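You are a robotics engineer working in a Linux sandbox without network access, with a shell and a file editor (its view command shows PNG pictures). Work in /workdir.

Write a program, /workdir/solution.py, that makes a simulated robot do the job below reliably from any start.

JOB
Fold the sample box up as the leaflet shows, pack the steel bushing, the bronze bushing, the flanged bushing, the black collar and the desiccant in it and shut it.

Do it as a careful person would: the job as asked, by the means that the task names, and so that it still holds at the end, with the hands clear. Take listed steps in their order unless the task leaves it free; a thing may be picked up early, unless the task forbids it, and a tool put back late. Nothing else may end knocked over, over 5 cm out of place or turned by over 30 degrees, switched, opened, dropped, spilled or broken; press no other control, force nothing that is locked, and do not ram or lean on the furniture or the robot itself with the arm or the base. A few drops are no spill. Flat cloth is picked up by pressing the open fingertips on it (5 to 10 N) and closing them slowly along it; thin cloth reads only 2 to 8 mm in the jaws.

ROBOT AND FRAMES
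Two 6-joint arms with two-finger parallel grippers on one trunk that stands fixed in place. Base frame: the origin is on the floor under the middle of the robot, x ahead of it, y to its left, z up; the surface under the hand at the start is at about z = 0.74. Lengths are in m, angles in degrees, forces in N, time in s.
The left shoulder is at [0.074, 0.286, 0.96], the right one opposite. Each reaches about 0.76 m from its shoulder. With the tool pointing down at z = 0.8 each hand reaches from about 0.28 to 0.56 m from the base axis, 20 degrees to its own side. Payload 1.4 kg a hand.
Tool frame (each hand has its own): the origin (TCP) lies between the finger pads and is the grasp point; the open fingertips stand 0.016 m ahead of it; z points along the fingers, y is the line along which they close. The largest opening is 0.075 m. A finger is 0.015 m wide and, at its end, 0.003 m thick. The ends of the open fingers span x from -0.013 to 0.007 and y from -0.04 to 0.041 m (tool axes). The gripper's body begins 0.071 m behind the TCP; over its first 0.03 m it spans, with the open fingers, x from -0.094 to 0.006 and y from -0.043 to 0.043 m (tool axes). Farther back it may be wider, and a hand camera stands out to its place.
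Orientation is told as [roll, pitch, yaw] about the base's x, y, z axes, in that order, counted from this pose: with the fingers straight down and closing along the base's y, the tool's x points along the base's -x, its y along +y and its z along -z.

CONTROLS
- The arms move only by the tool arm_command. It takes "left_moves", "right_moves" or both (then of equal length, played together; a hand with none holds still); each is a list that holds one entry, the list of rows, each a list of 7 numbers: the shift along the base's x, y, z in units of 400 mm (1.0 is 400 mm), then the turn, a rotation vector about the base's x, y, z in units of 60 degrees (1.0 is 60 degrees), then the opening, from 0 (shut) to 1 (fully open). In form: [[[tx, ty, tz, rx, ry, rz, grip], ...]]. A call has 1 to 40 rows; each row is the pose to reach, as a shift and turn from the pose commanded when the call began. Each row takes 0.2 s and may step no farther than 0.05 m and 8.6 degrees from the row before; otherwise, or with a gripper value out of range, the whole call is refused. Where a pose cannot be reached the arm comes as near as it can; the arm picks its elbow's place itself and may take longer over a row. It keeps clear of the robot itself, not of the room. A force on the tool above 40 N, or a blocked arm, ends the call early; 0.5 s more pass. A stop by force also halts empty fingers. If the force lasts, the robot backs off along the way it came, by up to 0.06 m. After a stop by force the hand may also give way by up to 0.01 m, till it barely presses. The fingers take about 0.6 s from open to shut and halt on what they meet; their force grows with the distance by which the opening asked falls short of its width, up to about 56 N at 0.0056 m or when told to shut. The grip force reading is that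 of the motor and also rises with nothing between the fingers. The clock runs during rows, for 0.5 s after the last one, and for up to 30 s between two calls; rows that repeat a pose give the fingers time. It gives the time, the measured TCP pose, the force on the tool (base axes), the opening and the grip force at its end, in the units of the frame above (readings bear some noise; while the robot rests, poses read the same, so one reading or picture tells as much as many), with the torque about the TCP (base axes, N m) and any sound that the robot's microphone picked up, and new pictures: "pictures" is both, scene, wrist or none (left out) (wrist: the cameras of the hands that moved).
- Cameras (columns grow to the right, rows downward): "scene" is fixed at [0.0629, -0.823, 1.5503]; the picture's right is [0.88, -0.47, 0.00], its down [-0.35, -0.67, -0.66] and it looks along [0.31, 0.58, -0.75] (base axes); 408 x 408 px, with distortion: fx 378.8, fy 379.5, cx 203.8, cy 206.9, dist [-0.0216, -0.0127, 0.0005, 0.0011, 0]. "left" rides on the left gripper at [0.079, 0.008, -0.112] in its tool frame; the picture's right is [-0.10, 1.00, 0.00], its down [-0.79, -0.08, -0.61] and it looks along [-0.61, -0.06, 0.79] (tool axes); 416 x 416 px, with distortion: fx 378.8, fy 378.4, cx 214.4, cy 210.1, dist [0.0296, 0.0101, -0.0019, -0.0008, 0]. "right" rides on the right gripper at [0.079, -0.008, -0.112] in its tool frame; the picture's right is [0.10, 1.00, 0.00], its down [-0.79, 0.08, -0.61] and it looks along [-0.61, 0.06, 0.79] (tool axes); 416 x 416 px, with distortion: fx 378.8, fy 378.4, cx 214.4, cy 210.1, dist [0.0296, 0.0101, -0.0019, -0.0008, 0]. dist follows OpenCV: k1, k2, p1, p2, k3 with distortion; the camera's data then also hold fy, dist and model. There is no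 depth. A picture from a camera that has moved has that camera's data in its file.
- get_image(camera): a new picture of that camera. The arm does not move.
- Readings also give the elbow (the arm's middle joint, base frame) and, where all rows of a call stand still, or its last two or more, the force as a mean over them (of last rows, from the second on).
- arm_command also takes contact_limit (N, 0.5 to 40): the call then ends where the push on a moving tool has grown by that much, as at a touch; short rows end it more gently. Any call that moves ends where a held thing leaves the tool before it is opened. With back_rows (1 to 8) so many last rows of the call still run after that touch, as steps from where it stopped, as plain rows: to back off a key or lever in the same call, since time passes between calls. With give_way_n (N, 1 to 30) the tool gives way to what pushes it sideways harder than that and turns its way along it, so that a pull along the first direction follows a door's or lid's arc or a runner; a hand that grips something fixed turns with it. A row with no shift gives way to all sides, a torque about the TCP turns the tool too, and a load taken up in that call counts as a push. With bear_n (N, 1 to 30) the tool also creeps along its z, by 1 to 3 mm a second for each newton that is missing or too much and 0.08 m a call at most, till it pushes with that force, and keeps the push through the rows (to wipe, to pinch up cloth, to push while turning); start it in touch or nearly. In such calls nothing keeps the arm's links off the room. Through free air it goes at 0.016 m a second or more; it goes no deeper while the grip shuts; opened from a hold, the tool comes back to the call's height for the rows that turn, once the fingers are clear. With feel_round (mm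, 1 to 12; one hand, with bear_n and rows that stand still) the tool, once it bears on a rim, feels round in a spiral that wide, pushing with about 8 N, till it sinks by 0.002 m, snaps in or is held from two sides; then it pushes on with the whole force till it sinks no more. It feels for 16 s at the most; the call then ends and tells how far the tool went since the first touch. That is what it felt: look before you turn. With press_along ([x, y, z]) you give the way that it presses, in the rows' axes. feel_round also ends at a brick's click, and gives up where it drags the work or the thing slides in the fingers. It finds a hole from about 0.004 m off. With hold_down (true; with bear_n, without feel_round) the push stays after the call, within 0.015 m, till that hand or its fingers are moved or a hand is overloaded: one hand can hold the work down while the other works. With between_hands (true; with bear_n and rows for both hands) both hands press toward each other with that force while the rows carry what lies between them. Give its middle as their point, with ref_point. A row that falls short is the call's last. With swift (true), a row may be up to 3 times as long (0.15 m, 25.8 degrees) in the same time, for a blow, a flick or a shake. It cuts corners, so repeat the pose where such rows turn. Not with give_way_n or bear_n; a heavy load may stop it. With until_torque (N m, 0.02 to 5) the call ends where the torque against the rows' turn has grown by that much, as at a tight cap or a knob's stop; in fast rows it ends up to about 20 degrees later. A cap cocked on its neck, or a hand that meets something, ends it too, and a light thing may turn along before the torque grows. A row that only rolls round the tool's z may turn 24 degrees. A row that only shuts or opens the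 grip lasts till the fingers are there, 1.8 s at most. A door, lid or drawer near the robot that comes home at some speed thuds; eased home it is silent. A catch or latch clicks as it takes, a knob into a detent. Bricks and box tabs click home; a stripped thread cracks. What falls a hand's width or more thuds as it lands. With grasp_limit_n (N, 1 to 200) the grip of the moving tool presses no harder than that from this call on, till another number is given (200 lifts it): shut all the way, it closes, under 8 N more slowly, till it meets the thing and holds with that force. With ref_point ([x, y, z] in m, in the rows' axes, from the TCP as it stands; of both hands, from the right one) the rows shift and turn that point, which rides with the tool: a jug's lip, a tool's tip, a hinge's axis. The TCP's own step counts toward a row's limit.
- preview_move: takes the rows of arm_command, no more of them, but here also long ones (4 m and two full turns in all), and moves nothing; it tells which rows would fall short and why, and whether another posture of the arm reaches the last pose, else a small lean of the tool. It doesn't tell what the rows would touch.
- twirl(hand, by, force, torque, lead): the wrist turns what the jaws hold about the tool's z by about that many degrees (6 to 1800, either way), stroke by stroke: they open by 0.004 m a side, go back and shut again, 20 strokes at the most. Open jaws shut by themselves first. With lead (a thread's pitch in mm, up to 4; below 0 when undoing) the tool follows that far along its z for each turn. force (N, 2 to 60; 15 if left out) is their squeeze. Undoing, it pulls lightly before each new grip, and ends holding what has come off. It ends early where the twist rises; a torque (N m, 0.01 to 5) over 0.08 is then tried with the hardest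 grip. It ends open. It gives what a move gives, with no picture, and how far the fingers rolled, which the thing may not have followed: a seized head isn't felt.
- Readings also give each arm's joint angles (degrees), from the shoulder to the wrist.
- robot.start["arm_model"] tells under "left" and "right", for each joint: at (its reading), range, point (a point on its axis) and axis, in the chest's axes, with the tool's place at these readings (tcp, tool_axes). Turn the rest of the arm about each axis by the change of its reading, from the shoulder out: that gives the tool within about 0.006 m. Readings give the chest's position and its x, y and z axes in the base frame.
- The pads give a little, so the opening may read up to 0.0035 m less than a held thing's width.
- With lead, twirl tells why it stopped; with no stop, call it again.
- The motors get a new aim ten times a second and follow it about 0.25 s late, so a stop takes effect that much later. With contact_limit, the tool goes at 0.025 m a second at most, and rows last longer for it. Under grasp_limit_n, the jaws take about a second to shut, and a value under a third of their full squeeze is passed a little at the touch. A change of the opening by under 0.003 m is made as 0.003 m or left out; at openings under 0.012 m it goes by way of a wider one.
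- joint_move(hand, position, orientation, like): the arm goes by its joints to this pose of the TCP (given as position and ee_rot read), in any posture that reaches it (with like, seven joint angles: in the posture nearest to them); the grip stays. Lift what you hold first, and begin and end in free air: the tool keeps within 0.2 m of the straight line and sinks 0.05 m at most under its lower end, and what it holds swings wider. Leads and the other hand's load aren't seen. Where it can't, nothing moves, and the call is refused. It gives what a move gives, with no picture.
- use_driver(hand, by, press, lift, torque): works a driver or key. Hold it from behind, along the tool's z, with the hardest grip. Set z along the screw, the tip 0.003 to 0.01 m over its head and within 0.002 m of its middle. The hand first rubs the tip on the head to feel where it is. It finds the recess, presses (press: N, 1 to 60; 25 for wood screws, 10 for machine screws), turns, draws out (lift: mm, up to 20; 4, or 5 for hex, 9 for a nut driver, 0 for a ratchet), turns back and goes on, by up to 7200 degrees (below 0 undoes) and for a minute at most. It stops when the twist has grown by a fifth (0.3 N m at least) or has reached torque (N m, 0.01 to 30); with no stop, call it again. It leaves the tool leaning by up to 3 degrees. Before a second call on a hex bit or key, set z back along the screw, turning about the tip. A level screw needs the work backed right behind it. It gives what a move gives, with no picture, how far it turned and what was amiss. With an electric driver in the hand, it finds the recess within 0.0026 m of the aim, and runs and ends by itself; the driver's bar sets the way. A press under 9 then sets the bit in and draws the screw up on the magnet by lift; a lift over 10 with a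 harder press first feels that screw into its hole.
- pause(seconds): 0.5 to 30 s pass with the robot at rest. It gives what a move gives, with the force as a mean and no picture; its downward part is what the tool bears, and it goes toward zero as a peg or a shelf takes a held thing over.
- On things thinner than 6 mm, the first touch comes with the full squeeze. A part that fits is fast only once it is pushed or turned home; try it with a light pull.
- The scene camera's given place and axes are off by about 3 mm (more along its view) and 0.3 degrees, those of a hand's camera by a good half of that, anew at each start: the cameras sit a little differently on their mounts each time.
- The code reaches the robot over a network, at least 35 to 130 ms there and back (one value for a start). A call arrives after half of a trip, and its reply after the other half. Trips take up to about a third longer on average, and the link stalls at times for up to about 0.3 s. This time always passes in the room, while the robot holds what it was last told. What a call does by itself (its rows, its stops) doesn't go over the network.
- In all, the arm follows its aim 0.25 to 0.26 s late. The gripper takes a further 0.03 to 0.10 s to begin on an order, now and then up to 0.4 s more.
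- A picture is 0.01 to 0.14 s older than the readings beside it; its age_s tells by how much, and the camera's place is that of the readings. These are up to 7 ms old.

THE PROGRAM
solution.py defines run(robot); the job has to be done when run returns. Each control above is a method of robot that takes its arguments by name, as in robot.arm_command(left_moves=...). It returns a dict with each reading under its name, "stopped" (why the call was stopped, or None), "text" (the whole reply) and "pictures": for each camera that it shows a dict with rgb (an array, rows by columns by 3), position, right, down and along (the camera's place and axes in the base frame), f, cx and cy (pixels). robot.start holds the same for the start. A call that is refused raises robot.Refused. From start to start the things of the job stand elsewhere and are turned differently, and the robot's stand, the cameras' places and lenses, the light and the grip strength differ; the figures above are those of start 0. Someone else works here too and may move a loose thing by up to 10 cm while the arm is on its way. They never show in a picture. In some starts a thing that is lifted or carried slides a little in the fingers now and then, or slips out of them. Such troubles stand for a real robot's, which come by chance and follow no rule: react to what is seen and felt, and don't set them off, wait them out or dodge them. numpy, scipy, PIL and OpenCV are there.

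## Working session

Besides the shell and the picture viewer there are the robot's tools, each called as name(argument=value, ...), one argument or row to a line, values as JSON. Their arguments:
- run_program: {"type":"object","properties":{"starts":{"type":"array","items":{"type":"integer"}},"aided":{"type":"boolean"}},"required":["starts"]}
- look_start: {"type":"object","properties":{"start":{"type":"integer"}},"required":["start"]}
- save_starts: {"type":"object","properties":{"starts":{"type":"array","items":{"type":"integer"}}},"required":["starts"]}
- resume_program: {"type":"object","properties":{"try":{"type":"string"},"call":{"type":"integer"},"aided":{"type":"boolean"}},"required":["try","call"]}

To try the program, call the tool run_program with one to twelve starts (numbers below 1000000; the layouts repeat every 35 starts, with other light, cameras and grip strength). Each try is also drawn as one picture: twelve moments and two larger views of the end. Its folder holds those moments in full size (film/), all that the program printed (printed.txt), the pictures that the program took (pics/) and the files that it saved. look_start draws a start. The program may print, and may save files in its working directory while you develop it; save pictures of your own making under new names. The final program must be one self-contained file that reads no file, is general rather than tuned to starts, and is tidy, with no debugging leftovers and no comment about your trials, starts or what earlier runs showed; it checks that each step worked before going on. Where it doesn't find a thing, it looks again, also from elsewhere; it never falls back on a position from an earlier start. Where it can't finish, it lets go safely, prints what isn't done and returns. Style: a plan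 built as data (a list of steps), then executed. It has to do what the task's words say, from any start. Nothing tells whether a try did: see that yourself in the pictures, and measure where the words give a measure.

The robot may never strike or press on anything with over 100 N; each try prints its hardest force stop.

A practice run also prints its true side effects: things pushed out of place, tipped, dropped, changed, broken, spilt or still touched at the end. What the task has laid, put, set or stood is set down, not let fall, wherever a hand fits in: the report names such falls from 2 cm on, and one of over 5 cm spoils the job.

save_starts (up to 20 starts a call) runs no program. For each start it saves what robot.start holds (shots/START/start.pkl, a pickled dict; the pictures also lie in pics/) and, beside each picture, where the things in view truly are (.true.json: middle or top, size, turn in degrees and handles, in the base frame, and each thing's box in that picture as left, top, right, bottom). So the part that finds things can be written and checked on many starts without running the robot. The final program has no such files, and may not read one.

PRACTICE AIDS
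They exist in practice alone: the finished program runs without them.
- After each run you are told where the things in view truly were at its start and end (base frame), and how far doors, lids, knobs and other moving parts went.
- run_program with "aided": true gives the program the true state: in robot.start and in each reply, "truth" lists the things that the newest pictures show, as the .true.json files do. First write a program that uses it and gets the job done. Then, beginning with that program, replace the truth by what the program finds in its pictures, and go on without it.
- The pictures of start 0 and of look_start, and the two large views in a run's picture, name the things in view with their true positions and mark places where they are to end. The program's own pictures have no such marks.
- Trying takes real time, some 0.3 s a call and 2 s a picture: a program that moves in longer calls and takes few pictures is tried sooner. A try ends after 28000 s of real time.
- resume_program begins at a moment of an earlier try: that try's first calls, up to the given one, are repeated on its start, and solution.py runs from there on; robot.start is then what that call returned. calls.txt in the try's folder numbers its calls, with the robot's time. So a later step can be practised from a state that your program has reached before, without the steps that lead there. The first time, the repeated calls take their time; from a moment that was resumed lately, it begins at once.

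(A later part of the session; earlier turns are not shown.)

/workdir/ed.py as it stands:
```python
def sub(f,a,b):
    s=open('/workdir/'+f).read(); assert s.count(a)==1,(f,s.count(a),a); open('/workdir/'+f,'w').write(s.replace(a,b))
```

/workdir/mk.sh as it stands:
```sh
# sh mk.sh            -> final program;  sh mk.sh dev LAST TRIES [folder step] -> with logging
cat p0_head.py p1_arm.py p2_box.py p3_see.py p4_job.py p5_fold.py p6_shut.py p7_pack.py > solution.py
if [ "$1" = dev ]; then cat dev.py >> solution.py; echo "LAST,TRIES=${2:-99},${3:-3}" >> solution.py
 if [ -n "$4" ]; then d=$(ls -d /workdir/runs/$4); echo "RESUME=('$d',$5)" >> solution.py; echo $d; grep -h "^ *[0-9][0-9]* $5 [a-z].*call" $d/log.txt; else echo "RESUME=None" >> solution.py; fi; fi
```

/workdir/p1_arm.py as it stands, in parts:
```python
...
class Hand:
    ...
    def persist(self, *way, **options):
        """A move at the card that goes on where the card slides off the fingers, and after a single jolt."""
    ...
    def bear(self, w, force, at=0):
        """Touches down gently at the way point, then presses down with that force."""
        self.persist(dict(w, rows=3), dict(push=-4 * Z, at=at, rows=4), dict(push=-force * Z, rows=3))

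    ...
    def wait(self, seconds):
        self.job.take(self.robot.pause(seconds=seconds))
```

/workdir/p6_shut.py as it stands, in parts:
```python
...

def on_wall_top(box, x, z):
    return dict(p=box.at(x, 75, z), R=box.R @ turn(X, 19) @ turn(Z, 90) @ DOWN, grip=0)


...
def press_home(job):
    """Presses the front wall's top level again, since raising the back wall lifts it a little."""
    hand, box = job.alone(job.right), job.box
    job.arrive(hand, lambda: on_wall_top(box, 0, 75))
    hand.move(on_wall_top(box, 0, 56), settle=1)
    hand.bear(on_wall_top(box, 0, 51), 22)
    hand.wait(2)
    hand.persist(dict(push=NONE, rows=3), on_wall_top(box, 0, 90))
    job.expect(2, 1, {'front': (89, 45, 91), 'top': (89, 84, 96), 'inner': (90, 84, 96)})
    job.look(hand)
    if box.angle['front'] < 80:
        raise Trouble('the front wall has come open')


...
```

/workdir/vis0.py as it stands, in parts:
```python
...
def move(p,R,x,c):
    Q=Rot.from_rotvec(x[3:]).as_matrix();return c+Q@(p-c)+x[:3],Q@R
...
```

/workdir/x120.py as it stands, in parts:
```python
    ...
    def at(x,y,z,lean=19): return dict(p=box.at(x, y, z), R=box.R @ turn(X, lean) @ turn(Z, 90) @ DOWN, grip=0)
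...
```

```bash
cd /workdir; python - <<'E'
from ed import sub
sub('p6_shut.py','''def on_wall_top(box, x, z):
    return dict(p=box.at(x, 75, z),''','''def on_wall_top(box, x, z, y=75):
    return dict(p=box.at(x, y, z),''')
sub('p6_shut.py','''    hand.move(on_wall_top(box, 0, 56), settle=1)
    hand.bear(on_wall_top(box, 0, 51), 22)
    hand.wait(2)
''','''    hand.move(on_wall_top(box, 0, 56, 76), settle=1)
    hand.bear(on_wall_top(box, 0, 51, 76), 22)
    hand.persist(dict(push=-29 * Z, rows=5))
    hand.wait(3)
''')
E
sh mk.sh dev
```

```text
(no output)
```

run_program(
  starts=[132,133,134,135,136,137,138,139,140,141,142,143],
  aided=true,
)

```text
start 132: the program ran to its end; ended at 2786 s after 1098 calls; force stops 2, the hardest at 40 N; side effects: none; picture: runs/126_start132/film.png
truly, at the start (base frame, m): sample box middle [0.508, -0.23, 0.741], turned 166.0 degrees; steel bushing middle [0.501, -0.007, 0.75], turned -169.0 degrees; sample box inside top [0.508, -0.232, 0.743], turned 166.0 degrees; bronze bushing middle [0.479, 0.189, 0.75], turned 101.0 degrees; flanged bushing middle [0.671, 0.197, 0.75], turned 169.0 degrees; black collar middle [0.428, 0.063, 0.748], turned 113.0 degrees; desiccant middle [0.577, 0.138, 0.75], turned 71.0 degrees; sample box right side middle [0.392, -0.201, 0.741], turned to 0.0 degrees (shut 90.0, open 0.0); sample box right front ear middle [0.418, -0.097, 0.741], turned to -0.0 degrees (shut 90.0, open 0.0); sample box right back ear middle [0.367, -0.303, 0.741], turned to 0.0 degrees (shut 90.0, open 0.0); sample box front wall middle [0.534, -0.128, 0.741], turned to -0.0 degrees (shut 90.0, open 0.0); sample box wall top middle [0.54, -0.102, 0.741], turned to -0.0 degrees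 (shut 90.0, open 0.0); sample box right lid wing middle [0.351, -0.406, 0.741], turned to 0.0 degrees (shut 90.0, open 0.0); sample box back wall middle [0.483, -0.332, 0.741], turned to -0.0 degrees (shut 90.0, open 0.0); sample box inner wall middle [0.547, -0.076, 0.741], turned to 0.0 degrees (shut 90.0, open 0.0); sample box lid middle [0.459, -0.429, 0.741], turned to 0.0 degrees (shut 90.0, open 0.0)
truly, at the end (base frame, m): sample box middle [0.387, -0.219, 0.741], turned -180.0 degrees; steel bushing middle [0.379, -0.195, 0.753], turned 172.0 degrees; bronze bushing middle [0.44, -0.196, 0.753], turned 26.0 degrees; flanged bushing middle [0.413, -0.251, 0.753], turned 103.0 degrees; black collar middle [0.35, -0.248, 0.751], turned 83.0 degrees; desiccant middle [0.33, -0.191, 0.753], turned -2.0 degrees; sample box right back ear middle [0.317, -0.297, 0.765], turned to 89.5 degrees (shut 90.0, open 0.0); sample box back wall middle [0.388, -0.301, 0.765], turned to 88.2 degrees (shut 90.0, open 0.0); sample box right lid wing middle [0.295, -0.223, 0.767], turned to 87.8 degrees (shut 90.0, open 0.0); sample box lid middle [0.387, -0.225, 0.785], turned to 94.2 degrees (shut 90.0, open 0.0); sample box right side middle [0.291, -0.219, 0.765], turned to 89.8 degrees (shut 90.0, open 0.0); sample box left back ear middle [0.458, -0.297, 0.765], turned to 89.5 degrees (shut 90.0, open 0.0); sample box left lid wing middle [0.48, -0.223, 0.767], turned to 87.8 degrees (shut 90.0, open 0.0); sample box left side middle [0.484, -0.219, 0.765], turned to 89.8 degrees (shut 90.0, open 0.0); sample box wall top middle [0.387, -0.14, 0.788], turned to 94.8 degrees (shut 90.0, open 0.0); sample box inner wall middle [0.387, -0.144, 0.765], turned to 84.3 degrees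 (shut 90.0, open 0.0)
truly, parts that move: sample box right side turns from 90 (shut) to 0 (open) degrees: 0 at the start, 0 to 143.8 on the way, 89.8 at the end; sample box right front ear turns from 90 (shut) to 0 (open) degrees: -0 at the start, -21.8 to 139.4 on the way, 89.6 at the end; sample box right back ear turns from 90 (shut) to 0 (open) degrees: 0 at the start, -21.8 to 139 on the way, 89.5 at the end; sample box front wall turns from 90 (shut) to 0 (open) degrees: -0 at the start, -0.4 to 90.5 on the way, 89.4 at the end; sample box wall top turns from 90 (shut) to 0 (open) degrees: -0 at the start, -0 to 120.4 on the way, 94.8 at the end; sample box right lid wing turns from 90 (shut) to 0 (open) degrees: 0 at the start, 0 to 146.3 on the way, 87.8 at the end; sample box back wall turns from 90 (shut) to 0 (open) degrees: -0 at the start, -0.5 to 90.3 on the way, 88.2 at the end; sample box inner wall turns from 90 (shut) to 0 (open) degrees: 0 at the start, -0.9 to 109.4 on the way, 84.3 at the end
18: stopped in row 1 (left hand): the force on the tool passed its limit at 40 N (the readings
t2786 cpu68 |387 -219 0.1 0| fr=89 top=95 in=84 bk=88 lid=94 fl=86 ns=90 nfe=90 nbe=90 nw=88 fs=90 ffe=90 fbe=90 fw=88

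start 133: the program ran to its end; ended at 2554 s after 975 calls; force stops 0; side effects: none; picture: runs/126_start133/film.png
truly, at the start (base frame, m): sample box middle [0.411, -0.188, 0.741], turned -172.0 degrees; steel bushing middle [0.411, 0.04, 0.75], turned -21.0 degrees; sample box inside top [0.411, -0.19, 0.743], turned -172.0 degrees; bronze bushing middle [0.645, 0.136, 0.75], turned -91.0 degrees; flanged bushing middle [0.339, 0.098, 0.75], turned 171.0 degrees; black collar middle [0.527, 0.032, 0.748], turned 165.0 degrees; desiccant middle [0.601, 0.037, 0.75], turned 101.0 degrees; sample box right front ear middle [0.277, -0.099, 0.741], turned to -0.0 degrees (shut 90.0, open 0.0); sample box right side middle [0.292, -0.205, 0.741], turned to 0.0 degrees (shut 90.0, open 0.0); sample box front wall middle [0.396, -0.084, 0.741], turned to -0.0 degrees (shut 90.0, open 0.0); sample box wall top middle [0.392, -0.057, 0.741], turned to -0.0 degrees (shut 90.0, open 0.0); sample box inner wall middle [0.388, -0.031, 0.741], turned to 0.0 degrees (shut 90.0, open 0.0); sample box right back ear middle [0.308, -0.309, 0.741], turned to 0.0 degrees (shut 90.0, open 0.0); sample box left front ear middle [0.514, -0.064, 0.741], turned to -0.0 degrees (shut 90.0, open 0.0); sample box back wall middle [0.426, -0.292, 0.741], turned to -0.0 degrees (shut 90.0, open 0.0); sample box left side middle [0.53, -0.17, 0.741], turned to 0.0 degrees (shut 90.0, open 0.0)
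truly, at the end (base frame, m): sample box middle [0.378, -0.227, 0.741], turned 177.0 degrees; black collar middle [0.347, -0.254, 0.751], turned 88.0 degrees; desiccant middle [0.327, -0.196, 0.753], turned 33.0 degrees; sample box right back ear middle [0.304, -0.301, 0.765], turned to 89.4 degrees (shut 90.0, open 0.0); sample box back wall middle [0.374, -0.309, 0.765], turned to 88.0 degrees (shut 90.0, open 0.0); sample box left back ear middle [0.444, -0.308, 0.765], turned to 89.4 degrees (shut 90.0, open 0.0); sample box lid middle [0.378, -0.233, 0.785], turned to 94.4 degrees (shut 90.0, open 0.0); sample box right lid wing middle [0.285, -0.226, 0.767], turned to 87.8 degrees (shut 90.0, open 0.0); sample box right side middle [0.282, -0.222, 0.765], turned to 89.8 degrees (shut 90.0, open 0.0); sample box left side middle [0.475, -0.231, 0.765], turned to 89.8 degrees (shut 90.0, open 0.0); sample box wall top middle [0.382, -0.148, 0.788], turned to 94.9 degrees (shut 90.0, open 0.0); sample box front wall middle [0.382, -0.145, 0.765], turned to 89.4 degrees (shut 90.0, open 0.0)
truly, parts that move: sample box right front ear turns from 90 (shut) to 0 (open) degrees: -0 at the start, -20.9 to 139.8 on the way, 89.6 at the end; sample box right side turns from 90 (shut) to 0 (open) degrees: 0 at the start, 0 to 143.5 on the way, 89.8 at the end; sample box front wall turns from 90 (shut) to 0 (open) degrees: -0 at the start, -0.2 to 89.9 on the way, 89.4 at the end; sample box wall top turns from 90 (shut) to 0 (open) degrees: -0 at the start, -0.1 to 110.2 on the way, 94.9 at the end; sample box inner wall turns from 90 (shut) to 0 (open) degrees: 0 at the start, -0.5 to 108.4 on the way, 84.3 at the end; sample box right back ear turns from 90 (shut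) to 0 (open) degrees: 0 at the start, -20.9 to 139.3 on the way, 89.4 at the end; sample box left front ear turns from 90 (shut) to 0 (open) degrees: -0 at the start, -18.5 to 139.1 on the way, 89.6 at the end; sample box back wall turns from 90 (shut) to 0 (open) degrees: -0 at the start, -0.7 to 88.1 on the way, 88 at the end
t2554 cpu63 |378 -227 -2.7 0| fr=89 top=95 in=84 bk=88 lid=94 fl=85 ns=90 nfe=90 nbe=89 nw=88 fs=90 ffe=90 fbe=89 fw=88

start 134: the program ran to its end; ended at 2862 s after 1097 calls; force stops 0; side effects: none; picture: runs/126_start134/film.png
truly, at the start (base frame, m): sample box middle [0.478, -0.141, 0.741], turned 159.0 degrees; steel bushing middle [0.539, 0.107, 0.75], turned 32.0 degrees; sample box inside top [0.478, -0.143, 0.743], turned 159.0 degrees; bronze bushing middle [0.657, 0.13, 0.75], turned -37.0 degrees; flanged bushing middle [0.602, 0.25, 0.75], turned 27.0 degrees; black collar middle [0.485, 0.251, 0.748], turned -150.0 degrees; desiccant middle [0.371, 0.139, 0.75], turned -85.0 degrees; sample box right side middle [0.366, -0.098, 0.741], turned to 0.0 degrees (shut 90.0, open 0.0); sample box right back ear middle [0.329, -0.196, 0.741], turned to 0.0 degrees (shut 90.0, open 0.0); sample box right front ear middle [0.405, 0.002, 0.741], turned to -0.0 degrees (shut 90.0, open 0.0); sample box right lid wing middle [0.3, -0.296, 0.741], turned to 0.0 degrees (shut 90.0, open 0.0); sample box back wall middle [0.44, -0.24, 0.741], turned to -0.0 degrees (shut 90.0, open 0.0); sample box front wall middle [0.516, -0.043, 0.741], turned to -0.0 degrees (shut 90.0, open 0.0); sample box wall top middle [0.526, -0.018, 0.741], turned to -0.0 degrees (shut 90.0, open 0.0); sample box inner wall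 middle [0.536, 0.006, 0.741], turned to 0.0 degrees (shut 90.0, open 0.0); sample box lid middle [0.404, -0.333, 0.741], turned to -0.0 degrees (shut 90.0, open 0.0)
truly, at the end (base frame, m): sample box middle [0.409, -0.234, 0.741], turned -180.0 degrees; steel bushing middle [0.407, -0.209, 0.753], turned -127.0 degrees; bronze bushing middle [0.46, -0.21, 0.753], turned -112.0 degrees; flanged bushing middle [0.436, -0.264, 0.753], turned -73.0 degrees; black collar middle [0.378, -0.264, 0.751], turned 113.0 degrees; sample box right back ear middle [0.339, -0.313, 0.765], turned to 89.4 degrees (shut 90.0, open 0.0); sample box back wall middle [0.409, -0.317, 0.765], turned to 87.4 degrees (shut 90.0, open 0.0); sample box right lid wing middle [0.316, -0.239, 0.769], turned to 87.9 degrees (shut 90.0, open 0.0); sample box right side middle [0.312, -0.234, 0.765], turned to 89.8 degrees (shut 90.0, open 0.0); sample box lid middle [0.409, -0.241, 0.787], turned to 93.9 degrees (shut 90.0, open 0.0); sample box wall top middle [0.409, -0.156, 0.788], turned to 94.8 degrees (shut 90.0, open 0.0); sample box left side middle [0.505, -0.234, 0.765], turned to 89.8 degrees (shut 90.0, open 0.0); sample box front wall middle [0.409, -0.152, 0.765], turned to 89.4 degrees (shut 90.0, open 0.0)
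truly, parts that move: sample box right side turns from 90 (shut) to 0 (open) degrees: 0 at the start, 0 to 141 on the way, 89.8 at the end; sample box right back ear turns from 90 (shut) to 0 (open) degrees: 0 at the start, -13.7 to 136.7 on the way, 89.4 at the end; sample box right front ear turns from 90 (shut) to 0 (open) degrees: -0 at the start, -13.7 to 139.4 on the way, 89.6 at the end; sample box right lid wing turns from 90 (shut) to 0 (open) degrees: 0 at the start, 0 to 147.7 on the way, 87.9 at the end; sample box back wall turns from 90 (shut) to 0 (open) degrees: -0 at the start, -0.9 to 90.5 on the way, 87.4 at the end; sample box front wall turns from 90 (shut) to 0 (open) degrees: -0 at the start, -0.4 to 90.6 on the way, 89.4 at the end; sample box wall top turns from 90 (shut) to 0 (open) degrees: -0 at the start, -0.1 to 116.8 on the way, 94.8 at the end; sample box inner wall turns from 90 (shut) to 0 (open) degrees: 0 at the start, -1.3 to 109.5 on the way, 84.3 at the end
t2861 cpu70 |409 -234 0.0 0| fr=89 top=95 in=84 bk=87 lid=94 fl=86 ns=90 nfe=90 nbe=89 nw=88 fs=90 ffe=90 fbe=89 fw=88

start 135: the program ran to its end; ended at 2637 s after 1028 calls; force stops 2, the hardest at 40 N; side effects: none; picture: runs/126_start135/film.png
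truly, at the start (base frame, m): sample box middle [0.477, -0.087, 0.741], turned -159.0 degrees; steel bushing middle [0.38, 0.265, 0.75], turned 158.0 degrees; sample box inside top [0.478, -0.088, 0.743], turned -159.0 degrees; bronze bushing middle [0.357, 0.099, 0.75], turned 123.0 degrees; flanged bushing middle [0.654, 0.285, 0.75], turned 128.0 degrees; black collar middle [0.456, 0.153, 0.748], turned -142.0 degrees; desiccant middle [0.529, 0.292, 0.75], turned 172.0 degrees; sample box right front ear middle [0.326, -0.03, 0.741], turned to -0.0 degrees (shut 90.0, open 0.0); sample box right side middle [0.365, -0.131, 0.741], turned to 0.0 degrees (shut 90.0, open 0.0); sample box front wall middle [0.438, 0.011, 0.741], turned to -0.0 degrees (shut 90.0, open 0.0); sample box wall top middle [0.429, 0.036, 0.741], turned to -0.0 degrees (shut 90.0, open 0.0); sample box inner wall middle [0.419, 0.061, 0.741], turned to 0.0 degrees (shut 90.0, open 0.0); sample box right back ear middle [0.404, -0.228, 0.741], turned to 0.0 degrees (shut 90.0, open 0.0); sample box back wall middle [0.515, -0.185, 0.741], turned to -0.0 degrees (shut 90.0, open 0.0); sample box left front ear middle [0.549, 0.057, 0.741], turned to -0.0 degrees (shut 90.0, open 0.0); sample box left side middle [0.589, -0.043, 0.741], turned to 0.0 degrees (shut 90.0, open 0.0)
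truly, at the end (base frame, m): sample box middle [0.401, -0.227, 0.741], turned 178.0 degrees; steel bushing middle [0.404, -0.202, 0.753], turned 71.0 degrees; bronze bushing middle [0.453, -0.202, 0.753], turned -3.0 degrees; flanged bushing middle [0.422, -0.256, 0.753], turned 22.0 degrees; desiccant middle [0.347, -0.197, 0.753], turned 82.0 degrees; sample box right back ear middle [0.328, -0.303, 0.765], turned to 89.4 degrees (shut 90.0, open 0.0); sample box back wall middle [0.398, -0.309, 0.765], turned to 88.2 degrees (shut 90.0, open 0.0); sample box right lid wing middle [0.308, -0.229, 0.767], turned to 87.8 degrees (shut 90.0, open 0.0); sample box lid middle [0.4, -0.234, 0.785], turned to 94.3 degrees (shut 90.0, open 0.0); sample box right side middle [0.304, -0.224, 0.765], turned to 89.6 degrees (shut 90.0, open 0.0); sample box left side middle [0.497, -0.23, 0.765], turned to 89.6 degrees (shut 90.0, open 0.0); sample box wall top middle [0.403, -0.149, 0.789], turned to 89.4 degrees (shut 90.0, open 0.0); sample box inner wall middle [0.403, -0.152, 0.765], turned to 89.8 degrees (shut 90.0, open 0.0); sample box front wall middle [0.403, -0.145, 0.765], turned to 89.4 degrees (shut 90.0, open 0.0)
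truly, parts that move: sample box right front ear turns from 90 (shut) to 0 (open) degrees: -0 at the start, -25.8 to 139.7 on the way, 89.6 at the end; sample box right side turns from 90 (shut) to 0 (open) degrees: 0 at the start, 0 to 145.3 on the way, 89.6 at the end; sample box front wall turns from 90 (shut) to 0 (open) degrees: -0 at the start, -0.9 to 90.6 on the way, 89.4 at the end; sample box wall top turns from 90 (shut) to 0 (open) degrees: -0 at the start, -0.1 to 90 on the way, 89.4 at the end; sample box inner wall turns from 90 (shut) to 0 (open) degrees: 0 at the start, -0.6 to 122.7 on the way, 89.8 at the end; sample box right back ear turns from 90 (shut) to 0 (open) degrees: 0 at the start, -25.8 to 139.4 on the way, 89.4 at the end; sample box back wall turns from 90 (shut) to 0 (open) degrees: -0 at the start, -0.5 to 90.5 on the way, 88.2 at the end; sample box left front ear turns from 90 (shut) to 0 (open) degrees: -0 at the start, -25.7 to 138.8 on the way, 89.6 at the end
t2637 cpu64 |401 -227 -1.8 0| fr=89 top=89 in=90 bk=88 lid=94 fl=86 ns=90 nfe=90 nbe=89 nw=88 fs=90 ffe=90 fbe=89 fw=88

start 136: the program ran to its end; ended at 97 s after 49 calls; force stops 0; side effects: none; picture: runs/126_start136/film.png
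truly, at the start (base frame, m): sample box middle [0.414, -0.119, 0.741], turned 148.0 degrees; steel bushing middle [0.407, 0.137, 0.75], turned -97.0 degrees; sample box inside top [0.413, -0.12, 0.743], turned 148.0 degrees; bronze bushing middle [0.654, 0.118, 0.75], turned -25.0 degrees; flanged bushing middle [0.502, 0.284, 0.75], turned -65.0 degrees; black collar middle [0.49, 0.194, 0.748], turned 87.0 degrees; desiccant middle [0.381, 0.206, 0.75], turned -153.0 degrees; sample box right side middle [0.311, -0.056, 0.741], turned to 0.0 degrees (shut 90.0, open 0.0); sample box right back ear middle [0.257, -0.145, 0.741], turned to 0.0 degrees (shut 90.0, open 0.0); sample box right front ear middle [0.368, 0.036, 0.741], turned to -0.0 degrees (shut 90.0, open 0.0); sample box back wall middle [0.359, -0.208, 0.741], turned to -0.0 degrees (shut 90.0, open 0.0); sample box front wall middle [0.469, -0.029, 0.741], turned to -0.0 degrees (shut 90.0, open 0.0); sample box right lid wing middle [0.211, -0.238, 0.741], turned to 0.0 degrees (shut 90.0, open 0.0); sample box wall top middle [0.483, -0.006, 0.741], turned to -0.0 degrees (shut 90.0, open 0.0); sample box inner wall middle [0.497, 0.016, 0.741], turned to -0.0 degrees (shut 90.0, open 0.0); sample box lid middle [0.306, -0.293, 0.741], turned to -0.0 degrees (shut 90.0, open 0.0)
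truly, at the end (base frame, m): sample box middle [0.414, -0.119, 0.741], turned 148.0 degrees; steel bushing middle [0.407, 0.137, 0.75], turned -97.0 degrees; bronze bushing middle [0.654, 0.118, 0.75], turned -25.0 degrees; flanged bushing middle [0.502, 0.284, 0.75], turned -65.0 degrees; black collar middle [0.49, 0.194, 0.748], turned 87.0 degrees; desiccant middle [0.381, 0.206, 0.75], turned -153.0 degrees; sample box lid flap middle [0.256, -0.375, 0.741], turned to 0.0 degrees (shut 90.0, open 0.0); sample box left lid wing middle [0.398, -0.354, 0.741], turned to 0.0 degrees (shut 90.0, open 0.0); sample box lid middle [0.306, -0.293, 0.741], turned to -0.0 degrees (shut 90.0, open 0.0); sample box right lid wing middle [0.211, -0.238, 0.741], turned to 0.0 degrees (shut 90.0, open 0.0); sample box back wall middle [0.359, -0.208, 0.741], turned to -0.0 degrees (shut 90.0, open 0.0); sample box left back ear middle [0.461, -0.271, 0.741], turned to 0.0 degrees (shut 90.0, open 0.0); sample box right back ear middle [0.257, -0.145, 0.741], turned to 0.0 degrees (shut 90.0, open 0.0); sample box right front ear middle [0.368, 0.036, 0.741], turned to -0.0 degrees (shut 90.0, open 0.0); sample box left side middle [0.516, -0.182, 0.741], turned to 0.0 degrees (shut 90.0, open 0.0); sample box right side middle [0.311, -0.056, 0.741], turned to 0.0 degrees (shut 90.0, open 0.0)
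truly, parts that move: sample box right side turns from 90 (shut) to 0 (open) degrees: 0 at the start, 0 to 0 on the way, 0 at the end; sample box right back ear turns from 90 (shut) to 0 (open) degrees: 0 at the start, 0 to 0 on the way, 0 at the end; sample box right front ear turns from 90 (shut) to 0 (open) degrees: -0 at the start, -0 to -0 on the way, -0 at the end; sample box back wall turns from 90 (shut) to 0 (open) degrees: -0 at the start, -0 to -0 on the way, -0 at the end; sample box front wall turns from 90 (shut) to 0 (open) degrees: -0 at the start, -0 to -0 on the way, -0 at the end; sample box right lid wing turns from 90 (shut) to 0 (open) degrees: 0 at the start, 0 to 0 on the way, 0 at the end; sample box wall top turns from 90 (shut) to 0 (open) degrees: -0 at the start, -0 to -0 on the way, -0 at the end; sample box inner wall turns from 90 (shut) to 0 (open) degrees: -0 at the start, -0 to -0 on the way, -0 at the end
0: the box is not to be seen
0: the box is not to be seen
0: the box is not to be seen
FAILED 0 find the blank
t97 cpu5 |414 -119 -31.7 0|

start 137: the program ran to its end; ended at 2663 s after 1012 calls; force stops 0; side effects: none; picture: runs/126_start137/film.png
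truly, at the start (base frame, m): sample box middle [0.382, -0.256, 0.741], turned -172.0 degrees; steel bushing middle [0.268, 0.098, 0.75], turned -40.0 degrees; sample box inside top [0.382, -0.257, 0.743], turned -172.0 degrees; bronze bushing middle [0.516, 0.017, 0.75], turned -110.0 degrees; flanged bushing middle [0.572, 0.117, 0.75], turned 25.0 degrees; black collar middle [0.588, -0.007, 0.748], turned 123.0 degrees; desiccant middle [0.315, 0.185, 0.75], turned 156.0 degrees; sample box front wall middle [0.367, -0.151, 0.741], turned to -0.0 degrees (shut 90.0, open 0.0); sample box wall top middle [0.364, -0.125, 0.741], turned to -0.0 degrees (shut 90.0, open 0.0); sample box right front ear middle [0.248, -0.166, 0.741], turned to -0.0 degrees (shut 90.0, open 0.0); sample box inner wall middle [0.36, -0.099, 0.741], turned to 0.0 degrees (shut 90.0, open 0.0); sample box right side middle [0.263, -0.272, 0.741], turned to 0.0 degrees (shut 90.0, open 0.0); sample box left front ear middle [0.486, -0.133, 0.741], turned to -0.0 degrees (shut 90.0, open 0.0); sample box left side middle [0.501, -0.24, 0.741], turned to 0.0 degrees (shut 90.0, open 0.0); sample box back wall middle [0.396, -0.36, 0.741], turned to -0.0 degrees (shut 90.0, open 0.0); sample box right back ear middle [0.277, -0.376, 0.741], turned to 0.0 degrees (shut 90.0, open 0.0)
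truly, at the end (base frame, m): sample box middle [0.375, -0.228, 0.741], turned 178.0 degrees; bronze bushing middle [0.429, -0.204, 0.753], turned -171.0 degrees; desiccant middle [0.325, -0.197, 0.753], turned 90.0 degrees; sample box right back ear middle [0.302, -0.304, 0.765], turned to 89.5 degrees (shut 90.0, open 0.0); sample box back wall middle [0.372, -0.31, 0.765], turned to 88.6 degrees (shut 90.0, open 0.0); sample box lid middle [0.375, -0.234, 0.785], turned to 93.9 degrees (shut 90.0, open 0.0); sample box right lid wing middle [0.282, -0.228, 0.767], turned to 87.8 degrees (shut 90.0, open 0.0); sample box right side middle [0.278, -0.224, 0.765], turned to 89.6 degrees (shut 90.0, open 0.0); sample box left side middle [0.471, -0.231, 0.765], turned to 89.6 degrees (shut 90.0, open 0.0); sample box wall top middle [0.377, -0.149, 0.788], turned to 91.9 degrees (shut 90.0, open 0.0); sample box inner wall middle [0.377, -0.153, 0.765], turned to 87.2 degrees (shut 90.0, open 0.0); sample box front wall middle [0.378, -0.146, 0.765], turned to 89.4 degrees (shut 90.0, open 0.0)
truly, parts that move: sample box front wall turns from 90 (shut) to 0 (open) degrees: -0 at the start, -1.2 to 90.6 on the way, 89.4 at the end; sample box wall top turns from 90 (shut) to 0 (open) degrees: -0 at the start, -0.1 to 93.3 on the way, 91.9 at the end; sample box right front ear turns from 90 (shut) to 0 (open) degrees: -0 at the start, -26.1 to 139.4 on the way, 89.6 at the end; sample box inner wall turns from 90 (shut) to 0 (open) degrees: 0 at the start, -0.7 to 122.7 on the way, 87.2 at the end; sample box right side turns from 90 (shut) to 0 (open) degrees: 0 at the start, 0 to 145.4 on the way, 89.6 at the end; sample box left front ear turns from 90 (shut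) to 0 (open) degrees: -0 at the start, -24.9 to 138.9 on the way, 89.6 at the end; sample box left side turns from 90 (shut) to 0 (open) degrees: 0 at the start, 0 to 146.6 on the way, 89.6 at the end; sample box back wall turns from 90 (shut) to 0 (open) degrees: -0 at the start, -1 to 90.5 on the way, 88.6 at the end
t2662 cpu64 |375 -228 -2.1 0| fr=89 top=92 in=87 bk=89 lid=94 fl=86 ns=90 nfe=90 nbe=90 nw=88 fs=90 ffe=90 fbe=90 fw=88

start 138: the program ran to its end; ended at 2539 s after 969 calls; force stops 0; side effects: none; picture: runs/126_start138/film.png
truly, at the start (base frame, m): sample box middle [0.369, -0.282, 0.741], turned 175.0 degrees; steel bushing middle [0.371, 0.169, 0.75], turned 85.0 degrees; sample box inside top [0.369, -0.284, 0.743], turned 175.0 degrees; bronze bushing middle [0.411, -0.073, 0.75], turned -29.0 degrees; black collar middle [0.305, -0.048, 0.748], turned 125.0 degrees; desiccant middle [0.392, 0.085, 0.75], turned -80.0 degrees; sample box right side middle [0.249, -0.271, 0.741], turned to 0.0 degrees (shut 90.0, open 0.0); sample box front wall middle [0.378, -0.177, 0.741], turned to -0.0 degrees (shut 90.0, open 0.0); sample box back wall middle [0.359, -0.387, 0.741], turned to -0.0 degrees (shut 90.0, open 0.0); sample box right front ear middle [0.259, -0.164, 0.741], turned to -0.0 degrees (shut 90.0, open 0.0); sample box wall top middle [0.381, -0.151, 0.741], turned to -0.0 degrees (shut 90.0, open 0.0); sample box right back ear middle [0.24, -0.376, 0.741], turned to 0.0 degrees (shut 90.0, open 0.0); sample box inner wall middle [0.383, -0.124, 0.741], turned to 0.0 degrees (shut 90.0, open 0.0); sample box left side middle [0.488, -0.293, 0.741], turned to 0.0 degrees (shut 90.0, open 0.0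); sample box left front ear middle [0.498, -0.186, 0.741], turned to -0.0 degrees (shut 90.0, open 0.0); sample box left back ear middle [0.479, -0.398, 0.741], turned to 0.0 degrees (shut 90.0, open 0.0)
truly, at the end (base frame, m): sample box middle [0.395, -0.225, 0.741], turned 179.0 degrees; steel bushing middle [0.388, -0.2, 0.753], turned 42.0 degrees; bronze bushing middle [0.449, -0.2, 0.753], turned -161.0 degrees; flanged bushing middle [0.415, -0.254, 0.753], turned 144.0 degrees; black collar middle [0.363, -0.254, 0.751], turned 77.0 degrees; sample box right back ear middle [0.324, -0.303, 0.765], turned to 89.5 degrees (shut 90.0, open 0.0); sample box back wall middle [0.394, -0.307, 0.765], turned to 88.4 degrees (shut 90.0, open 0.0); sample box right lid wing middle [0.302, -0.228, 0.767], turned to 87.7 degrees (shut 90.0, open 0.0); sample box lid middle [0.395, -0.231, 0.785], turned to 94.1 degrees (shut 90.0, open 0.0); sample box right side middle [0.298, -0.224, 0.765], turned to 89.6 degrees (shut 90.0, open 0.0); sample box left side middle [0.491, -0.226, 0.765], turned to 89.6 degrees (shut 90.0, open 0.0); sample box wall top middle [0.396, -0.146, 0.788], turned to 92.7 degrees (shut 90.0, open 0.0); sample box inner wall middle [0.396, -0.15, 0.765], turned to 86.4 degrees (shut 90.0, open 0.0); sample box front wall middle [0.396, -0.143, 0.765], turned to 89.4 degrees (shut 90.0, open 0.0)
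truly, parts that move: sample box right side turns from 90 (shut) to 0 (open) degrees: 0 at the start, 0 to 143.1 on the way, 89.6 at the end; sample box front wall turns from 90 (shut) to 0 (open) degrees: -0 at the start, -0.4 to 90.7 on the way, 89.4 at the end; sample box back wall turns from 90 (shut) to 0 (open) degrees: -0 at the start, -0.2 to 90.2 on the way, 88.4 at the end; sample box right front ear turns from 90 (shut) to 0 (open) degrees: -0 at the start, -19.9 to 138.6 on the way, 89.6 at the end; sample box wall top turns from 90 (shut) to 0 (open) degrees: -0 at the start, -0.1 to 97.5 on the way, 92.7 at the end; sample box right back ear turns from 90 (shut) to 0 (open) degrees: 0 at the start, -19.9 to 138.3 on the way, 89.5 at the end; sample box inner wall turns from 90 (shut) to 0 (open) degrees: 0 at the start, -1.2 to 109.5 on the way, 86.4 at the end; sample box left side turns from 90 (shut) to 0 (open) degrees: 0 at the start, 0 to 146.6 on the way, 89.6 at the end
t2538 cpu60 |395 -225 -0.6 0| fr=89 top=93 in=86 bk=88 lid=94 fl=86 ns=90 nfe=90 nbe=90 nw=88 fs=90 ffe=90 fbe=90 fw=88

start 139: the program ran to its end; ended at 2631 s after 995 calls; force stops 0; side effects: none; picture: runs/126_start139/film.png
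truly, at the start (base frame, m): sample box middle [0.407, -0.271, 0.741], turned -170.0 degrees; steel bushing middle [0.327, -0.066, 0.75], turned -66.0 degrees; sample box inside top [0.407, -0.273, 0.743], turned -170.0 degrees; bronze bushing middle [0.478, 0.116, 0.75], turned 13.0 degrees; flanged bushing middle [0.53, 0.003, 0.75], turned 57.0 degrees; black collar middle [0.578, -0.077, 0.748], turned 94.0 degrees; desiccant middle [0.665, 0.015, 0.75], turned 141.0 degrees; sample box right front ear middle [0.271, -0.185, 0.741], turned to -0.0 degrees (shut 90.0, open 0.0); sample box front wall middle [0.39, -0.167, 0.741], turned to -0.0 degrees (shut 90.0, open 0.0); sample box wall top middle [0.385, -0.141, 0.741], turned to -0.0 degrees (shut 90.0, open 0.0); sample box right side middle [0.289, -0.291, 0.741], turned to 0.0 degrees (shut 90.0, open 0.0); sample box inner wall middle [0.381, -0.115, 0.741], turned to 0.0 degrees (shut 90.0, open 0.0); sample box right back ear middle [0.306, -0.394, 0.741], turned to 0.0 degrees (shut 90.0, open 0.0); sample box back wall middle [0.425, -0.375, 0.741], turned to -0.0 degrees (shut 90.0, open 0.0); sample box left front ear middle [0.508, -0.145, 0.741], turned to -0.0 degrees (shut 90.0, open 0.0); sample box left side middle [0.526, -0.251, 0.741], turned to 0.0 degrees (shut 90.0, open 0.0)
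truly, at the end (base frame, m): sample box middle [0.406, -0.23, 0.741], turned 180.0 degrees; desiccant middle [0.353, -0.203, 0.753], turned 78.0 degrees; sample box right back ear middle [0.336, -0.308, 0.765], turned to 89.6 degrees (shut 90.0, open 0.0); sample box back wall middle [0.406, -0.312, 0.765], turned to 89.7 degrees (shut 90.0, open 0.0); sample box right lid wing middle [0.313, -0.233, 0.767], turned to 87.8 degrees (shut 90.0, open 0.0); sample box right side middle [0.31, -0.23, 0.765], turned to 89.8 degrees (shut 90.0, open 0.0); sample box lid middle [0.406, -0.235, 0.785], turned to 92.8 degrees (shut 90.0, open 0.0); sample box left back ear middle [0.476, -0.308, 0.765], turned to 89.6 degrees (shut 90.0, open 0.0); sample box left lid wing middle [0.499, -0.233, 0.767], turned to 87.8 degrees (shut 90.0, open 0.0); sample box wall top middle [0.406, -0.151, 0.788], turned to 94.8 degrees (shut 90.0, open 0.0); sample box left side middle [0.503, -0.23, 0.765], turned to 89.8 degrees (shut 90.0, open 0.0); sample box inner wall middle [0.406, -0.155, 0.765], turned to 84.3 degrees (shut 90.0, open 0.0); sample box front wall middle [0.406, -0.148, 0.765], turned to 89.4 degrees (shut 90.0, open 0.0)
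truly, parts that move: sample box right front ear turns from 90 (shut) to 0 (open) degrees: -0 at the start, -17.2 to 138.8 on the way, 89.6 at the end; sample box front wall turns from 90 (shut) to 0 (open) degrees: -0 at the start, -0.4 to 90.6 on the way, 89.4 at the end; sample box wall top turns from 90 (shut) to 0 (open) degrees: -0 at the start, -0.1 to 106.6 on the way, 94.8 at the end; sample box right side turns from 90 (shut) to 0 (open) degrees: 0 at the start, 0 to 142.1 on the way, 89.8 at the end; sample box inner wall turns from 90 (shut) to 0 (open) degrees: 0 at the start, -1 to 109.3 on the way, 84.3 at the end; sample box right back ear turns from 90 (shut) to 0 (open) degrees: 0 at the start, -17.1 to 138.3 on the way, 89.6 at the end; sample box back wall turns from 90 (shut) to 0 (open) degrees: -0 at the start, -0.7 to 89.7 on the way, 89.7 at the end; sample box left front ear turns from 90 (shut) to 0 (open) degrees: -0 at the start, -24.3 to 136.9 on the way, 89.6 at the end
t2631 cpu61 |406 -230 0.0 0| fr=89 top=95 in=84 bk=90 lid=93 fl=87 ns=90 nfe=90 nbe=90 nw=88 fs=90 ffe=90 fbe=90 fw=88

start 140: the program ran to its end; ended at 2577 s after 1010 calls; force stops 3, the hardest at 40 N; side effects: none; picture: runs/126_start140/film.png
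truly, at the start (base frame, m): sample box middle [0.381, -0.292, 0.741], turned 169.0 degrees; steel bushing middle [0.461, 0.037, 0.75], turned -98.0 degrees; sample box inside top [0.381, -0.293, 0.743], turned 169.0 degrees; bronze bushing middle [0.49, -0.059, 0.75], turned 61.0 degrees; flanged bushing middle [0.338, 0.009, 0.75], turned -151.0 degrees; black collar middle [0.26, 0.018, 0.748], turned 171.0 degrees; desiccant middle [0.666, -0.082, 0.75], turned -46.0 degrees; sample box right front ear middle [0.285, -0.163, 0.741], turned to -0.0 degrees (shut 90.0, open 0.0); sample box front wall middle [0.402, -0.189, 0.741], turned to -0.0 degrees (shut 90.0, open 0.0); sample box wall top middle [0.407, -0.162, 0.741], turned to -0.0 degrees (shut 90.0, open 0.0); sample box right side middle [0.264, -0.268, 0.741], turned to 0.0 degrees (shut 90.0, open 0.0); sample box inner wall middle [0.412, -0.136, 0.741], turned to 0.0 degrees (shut 90.0, open 0.0); sample box left front ear middle [0.52, -0.21, 0.741], turned to -0.0 degrees (shut 90.0, open 0.0); sample box right back ear middle [0.243, -0.371, 0.741], turned to 0.0 degrees (shut 90.0, open 0.0); sample box back wall middle [0.361, -0.395, 0.741], turned to -0.0 degrees (shut 90.0, open 0.0); sample box left side middle [0.499, -0.315, 0.741], turned to 0.0 degrees (shut 90.0, open 0.0)
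truly, at the end (base frame, m): desiccant middle [0.332, -0.201, 0.753], turned -67.0 degrees; sample box right back ear middle [0.317, -0.306, 0.765], turned to 89.5 degrees (shut 90.0, open 0.0); sample box back wall middle [0.387, -0.31, 0.765], turned to 89.1 degrees (shut 90.0, open 0.0); sample box right lid wing middle [0.295, -0.231, 0.767], turned to 87.7 degrees (shut 90.0, open 0.0); sample box lid middle [0.388, -0.234, 0.785], turned to 93.3 degrees (shut 90.0, open 0.0); sample box right side middle [0.291, -0.227, 0.765], turned to 89.5 degrees (shut 90.0, open 0.0); sample box left side middle [0.485, -0.23, 0.765], turned to 89.5 degrees (shut 90.0, open 0.0); sample box wall top middle [0.389, -0.15, 0.788], turned to 90.7 degrees (shut 90.0, open 0.0); sample box inner wall middle [0.389, -0.154, 0.765], turned to 88.4 degrees (shut 90.0, open 0.0); leaflet middle [0.698, -0.393, 0.873], turned -96.0 degrees
truly, parts that move: sample box right front ear turns from 90 (shut) to 0 (open) degrees: -0 at the start, -17.7 to 139.5 on the way, 89.6 at the end; sample box front wall turns from 90 (shut) to 0 (open) degrees: -0 at the start, -1.6 to 90.6 on the way, 89.4 at the end; sample box wall top turns from 90 (shut) to 0 (open) degrees: -0 at the start, -0.1 to 92.2 on the way, 90.7 at the end; sample box right side turns from 90 (shut) to 0 (open) degrees: 0 at the start, 0 to 142.3 on the way, 89.5 at the end; sample box inner wall turns from 90 (shut) to 0 (open) degrees: 0 at the start, -1.3 to 123 on the way, 88.4 at the end; sample box left front ear turns from 90 (shut) to 0 (open) degrees: -0 at the start, -11 to 139.4 on the way, 89.6 at the end; sample box right back ear turns from 90 (shut) to 0 (open) degrees: 0 at the start, -17.7 to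 138.9 on the way, 89.5 at the end; sample box back wall turns from 90 (shut) to 0 (open) degrees: -0 at the start, -0.9 to 89.2 on the way, 89.1 at the end
t2576 cpu73 |388 -228 -0.8 0| fr=89 top=91 in=88 bk=89 lid=93 fl=87 ns=90 nfe=90 nbe=90 nw=88 fs=90 ffe=90 fbe=90 fw=88

start 141: the program ran to its end; ended at 2587 s after 979 calls; force stops 0; side effects: none; picture: runs/126_start141/film.png
truly, at the start (base frame, m): sample box middle [0.434, -0.156, 0.741], turned 153.0 degrees; steel bushing middle [0.429, 0.216, 0.75], turned -69.0 degrees; sample box inside top [0.433, -0.157, 0.743], turned 153.0 degrees; bronze bushing middle [0.329, 0.265, 0.75], turned -7.0 degrees; flanged bushing middle [0.389, 0.115, 0.75], turned -10.0 degrees; black collar middle [0.444, 0.329, 0.748], turned -153.0 degrees; desiccant middle [0.3, 0.065, 0.75], turned 136.0 degrees; sample box right side middle [0.327, -0.102, 0.741], turned to 0.0 degrees (shut 90.0, open 0.0); sample box right front ear middle [0.375, -0.006, 0.741], turned to -0.0 degrees (shut 90.0, open 0.0); sample box right back ear middle [0.28, -0.195, 0.741], turned to 0.0 degrees (shut 90.0, open 0.0); sample box front wall middle [0.482, -0.062, 0.741], turned to -0.0 degrees (shut 90.0, open 0.0); sample box wall top middle [0.494, -0.038, 0.741], turned to -0.0 degrees (shut 90.0, open 0.0); sample box back wall middle [0.387, -0.25, 0.741], turned to -0.0 degrees (shut 90.0, open 0.0); sample box inner wall middle [0.506, -0.014, 0.741], turned to 0.0 degrees (shut 90.0, open 0.0); sample box right lid wing middle [0.242, -0.292, 0.741], turned to 0.0 degrees (shut 90.0, open 0.0); sample box lid middle [0.342, -0.339, 0.741], turned to 0.0 degrees (shut 90.0, open 0.0)
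truly, at the end (base frame, m): steel bushing middle [0.389, -0.202, 0.753], turned -118.0 degrees; black collar middle [0.349, -0.257, 0.751], turned 157.0 degrees; sample box right back ear middle [0.311, -0.302, 0.765], turned to 89.6 degrees (shut 90.0, open 0.0); sample box back wall middle [0.381, -0.308, 0.765], turned to 89.7 degrees (shut 90.0, open 0.0); sample box lid middle [0.384, -0.231, 0.785], turned to 92.8 degrees (shut 90.0, open 0.0); sample box right lid wing middle [0.291, -0.226, 0.767], turned to 87.8 degrees (shut 90.0, open 0.0); sample box right side middle [0.287, -0.223, 0.765], turned to 89.7 degrees (shut 90.0, open 0.0); sample box left side middle [0.481, -0.23, 0.765], turned to 89.7 degrees (shut 90.0, open 0.0); sample box wall top middle [0.387, -0.148, 0.788], turned to 94.1 degrees (shut 90.0, open 0.0); sample box front wall middle [0.387, -0.144, 0.765], turned to 89.4 degrees (shut 90.0, open 0.0)
truly, parts that move: sample box right side turns from 90 (shut) to 0 (open) degrees: 0 at the start, 0 to 142.5 on the way, 89.7 at the end; sample box right front ear turns from 90 (shut) to 0 (open) degrees: -0 at the start, -18.3 to 138.9 on the way, 89.6 at the end; sample box right back ear turns from 90 (shut) to 0 (open) degrees: 0 at the start, -18.2 to 139.1 on the way, 89.6 at the end; sample box front wall turns from 90 (shut) to 0 (open) degrees: -0 at the start, -0.2 to 90.6 on the way, 89.4 at the end; sample box wall top turns from 90 (shut) to 0 (open) degrees: -0 at the start, -0.1 to 106.1 on the way, 94.1 at the end; sample box back wall turns from 90 (shut) to 0 (open) degrees: -0 at the start, -0.8 to 90.5 on the way, 89.7 at the end; sample box inner wall turns from 90 (shut) to 0 (open) degrees: 0 at the start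, -0.7 to 105.6 on the way, 85 at the end; sample box right lid wing turns from 90 (shut) to 0 (open) degrees: 0 at the start, 0 to 144.4 on the way, 87.8 at the end
t2586 cpu62 |384 -226 -2.1 0| fr=89 top=94 in=85 bk=90 lid=93 fl=87 ns=90 nfe=90 nbe=90 nw=88 fs=90 ffe=90 fbe=90 fw=88

start 142: the program ran to its end; ended at 2569 s after 971 calls; force stops 0; side effects: none; picture: runs/126_start142/film.png
truly, at the start (base frame, m): sample box middle [0.512, -0.194, 0.741], turned -166.0 degrees; steel bushing middle [0.413, 0.177, 0.75], turned -48.0 degrees; sample box inside top [0.512, -0.196, 0.743], turned -166.0 degrees; bronze bushing middle [0.375, 0.106, 0.75], turned -72.0 degrees; flanged bushing middle [0.493, 0.368, 0.75], turned -14.0 degrees; black collar middle [0.538, 0.107, 0.748], turned 38.0 degrees; desiccant middle [0.461, 0.088, 0.75], turned 81.0 degrees; sample box right front ear middle [0.37, -0.118, 0.741], turned to -0.0 degrees (shut 90.0, open 0.0); sample box right side middle [0.395, -0.223, 0.741], turned to 0.0 degrees (shut 90.0, open 0.0); sample box inner wall middle [0.474, -0.04, 0.741], turned to 0.0 degrees (shut 90.0, open 0.0); sample box wall top middle [0.48, -0.066, 0.741], turned to -0.0 degrees (shut 90.0, open 0.0); sample box front wall middle [0.487, -0.092, 0.741], turned to -0.0 degrees (shut 90.0, open 0.0); sample box right back ear middle [0.42, -0.324, 0.741], turned to 0.0 degrees (shut 90.0, open 0.0); sample box left front ear middle [0.603, -0.061, 0.741], turned to -0.0 degrees (shut 90.0, open 0.0); sample box back wall middle [0.537, -0.296, 0.741], turned to -0.0 degrees (shut 90.0, open 0.0)
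truly, at the end (base frame, m): sample box middle [0.398, -0.227, 0.741], turned 178.0 degrees; steel bushing middle [0.399, -0.202, 0.753], turned -122.0 degrees; bronze bushing middle [0.451, -0.202, 0.753], turned 142.0 degrees; flanged bushing middle [0.421, -0.258, 0.753], turned -130.0 degrees; black collar middle [0.367, -0.255, 0.751], turned -116.0 degrees; sample box right back ear middle [0.325, -0.303, 0.765], turned to 89.5 degrees (shut 90.0, open 0.0); sample box back wall middle [0.395, -0.309, 0.765], turned to 89.5 degrees (shut 90.0, open 0.0); sample box right lid wing middle [0.305, -0.227, 0.767], turned to 87.7 degrees (shut 90.0, open 0.0); sample box lid middle [0.398, -0.233, 0.785], turned to 93.0 degrees (shut 90.0, open 0.0); sample box right side middle [0.301, -0.224, 0.765], turned to 89.5 degrees (shut 90.0, open 0.0); sample box left side middle [0.495, -0.231, 0.765], turned to 89.5 degrees (shut 90.0, open 0.0); sample box wall top middle [0.401, -0.149, 0.789], turned to 89.9 degrees (shut 90.0, open 0.0); sample box front wall middle [0.401, -0.146, 0.765], turned to 89.4 degrees (shut 90.0, open 0.0)
truly, parts that move: sample box right front ear turns from 90 (shut) to 0 (open) degrees: -0 at the start, -24 to 139.3 on the way, 89.6 at the end; sample box right side turns from 90 (shut) to 0 (open) degrees: 0 at the start, 0 to 144.6 on the way, 89.5 at the end; sample box inner wall turns from 90 (shut) to 0 (open) degrees: 0 at the start, -1.1 to 123.3 on the way, 89.2 at the end; sample box wall top turns from 90 (shut) to 0 (open) degrees: -0 at the start, -0.1 to 91.5 on the way, 89.9 at the end; sample box front wall turns from 90 (shut) to 0 (open) degrees: -0 at the start, -0.6 to 90.7 on the way, 89.4 at the end; sample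 box right back ear turns from 90 (shut) to 0 (open) degrees: 0 at the start, -23.9 to 138.3 on the way, 89.5 at the end; sample box left front ear turns from 90 (shut) to 0 (open) degrees: -0 at the start, -24.3 to 139 on the way, 89.6 at the end; sample box back wall turns from 90 (shut) to 0 (open) degrees: -0 at the start, -0.5 to 90.4 on the way, 89.5 at the end
t2568 cpu60 |398 -227 -2.1 0| fr=89 top=90 in=89 bk=90 lid=93 fl=87 ns=90 nfe=90 nbe=90 nw=88 fs=90 ffe=90 fbe=90 fw=88

start 143: the program ran to its end; ended at 2616 s after 1008 calls; force stops 0; side effects: none; picture: runs/126_start143/film.png
truly, at the start (base frame, m): sample box middle [0.475, -0.254, 0.741], turned -177.0 degrees; steel bushing middle [0.459, 0.195, 0.75], turned -119.0 degrees; sample box inside top [0.475, -0.256, 0.743], turned -177.0 degrees; bronze bushing middle [0.541, 0.221, 0.75], turned 93.0 degrees; flanged bushing middle [0.418, 0.116, 0.75], turned -21.0 degrees; black collar middle [0.676, -0.057, 0.748], turned -53.0 degrees; desiccant middle [0.6, 0.054, 0.75], turned -130.0 degrees; sample box right front ear middle [0.35, -0.152, 0.741], turned to -0.0 degrees (shut 90.0, open 0.0); sample box right side middle [0.355, -0.26, 0.741], turned to 0.0 degrees (shut 90.0, open 0.0); sample box front wall middle [0.47, -0.149, 0.741], turned to -0.0 degrees (shut 90.0, open 0.0); sample box wall top middle [0.469, -0.122, 0.741], turned to -0.0 degrees (shut 90.0, open 0.0); sample box inner wall middle [0.468, -0.096, 0.741], turned to 0.0 degrees (shut 90.0, open 0.0); sample box right back ear middle [0.36, -0.364, 0.741], turned to 0.0 degrees (shut 90.0, open 0.0); sample box back wall middle [0.48, -0.359, 0.741], turned to -0.0 degrees (shut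 90.0, open 0.0); sample box left front ear middle [0.59, -0.141, 0.741], turned to -0.0 degrees (shut 90.0, open 0.0); sample box left side middle [0.595, -0.248, 0.741], turned to 0.0 degrees (shut 90.0, open 0.0)
truly, at the end (base frame, m): sample box middle [0.407, -0.235, 0.741], turned 177.0 degrees; flanged bushing middle [0.428, -0.267, 0.753], turned -86.0 degrees; black collar middle [0.375, -0.264, 0.751], turned -93.0 degrees; desiccant middle [0.358, -0.204, 0.753], turned 164.0 degrees; sample box right back ear middle [0.333, -0.31, 0.765], turned to 89.5 degrees (shut 90.0, open 0.0); sample box back wall middle [0.403, -0.317, 0.765], turned to 88.9 degrees (shut 90.0, open 0.0); sample box right lid wing middle [0.314, -0.235, 0.767], turned to 87.8 degrees (shut 90.0, open 0.0); sample box right side middle [0.31, -0.231, 0.765], turned to 89.8 degrees (shut 90.0, open 0.0); sample box lid middle [0.406, -0.241, 0.785], turned to 93.6 degrees (shut 90.0, open 0.0); sample box left back ear middle [0.473, -0.317, 0.765], turned to 89.5 degrees (shut 90.0, open 0.0); sample box left lid wing middle [0.499, -0.243, 0.767], turned to 87.8 degrees (shut 90.0, open 0.0); sample box wall top middle [0.41, -0.157, 0.788], turned to 94.8 degrees (shut 90.0, open 0.0); sample box left side middle [0.503, -0.24, 0.765], turned to 89.8 degrees (shut 90.0, open 0.0); sample box lid flap middle [0.41, -0.165, 0.763], turned to 86.3 degrees (shut 90.0, open 0.0); sample box inner wall middle [0.41, -0.161, 0.765], turned to 84.3 degrees (shut 90.0, open 0.0); sample box front wall middle [0.41, -0.153, 0.765], turned to 89.4 degrees (shut 90.0, open 0.0)
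truly, parts that move: sample box right front ear turns from 90 (shut) to 0 (open) degrees: -0 at the start, -21.8 to 139.6 on the way, 89.6 at the end; sample box right side turns from 90 (shut) to 0 (open) degrees: 0 at the start, 0 to 143.8 on the way, 89.8 at the end; sample box front wall turns from 90 (shut) to 0 (open) degrees: -0 at the start, -0.5 to 90.8 on the way, 89.4 at the end; sample box wall top turns from 90 (shut) to 0 (open) degrees: -0 at the start, -0.1 to 102.4 on the way, 94.8 at the end; sample box inner wall turns from 90 (shut) to 0 (open) degrees: 0 at the start, -1 to 109.4 on the way, 84.3 at the end; sample box right back ear turns from 90 (shut) to 0 (open) degrees: 0 at the start, -21.8 to 138.8 on the way, 89.5 at the end; sample box back wall turns from 90 (shut) to 0 (open) degrees: -0 at the start, -0.8 to 90.4 on the way, 88.9 at the end; sample box left front ear turns from 90 (shut) to 0 (open) degrees: -0 at the start, -11.5 to 139 on the way, 89.6 at the end
t2615 cpu66 |407 -235 -2.6 0| fr=89 top=95 in=84 bk=89 lid=94 fl=86 ns=90 nfe=90 nbe=90 nw=88 fs=90 ffe=90 fbe=90 fw=88
```

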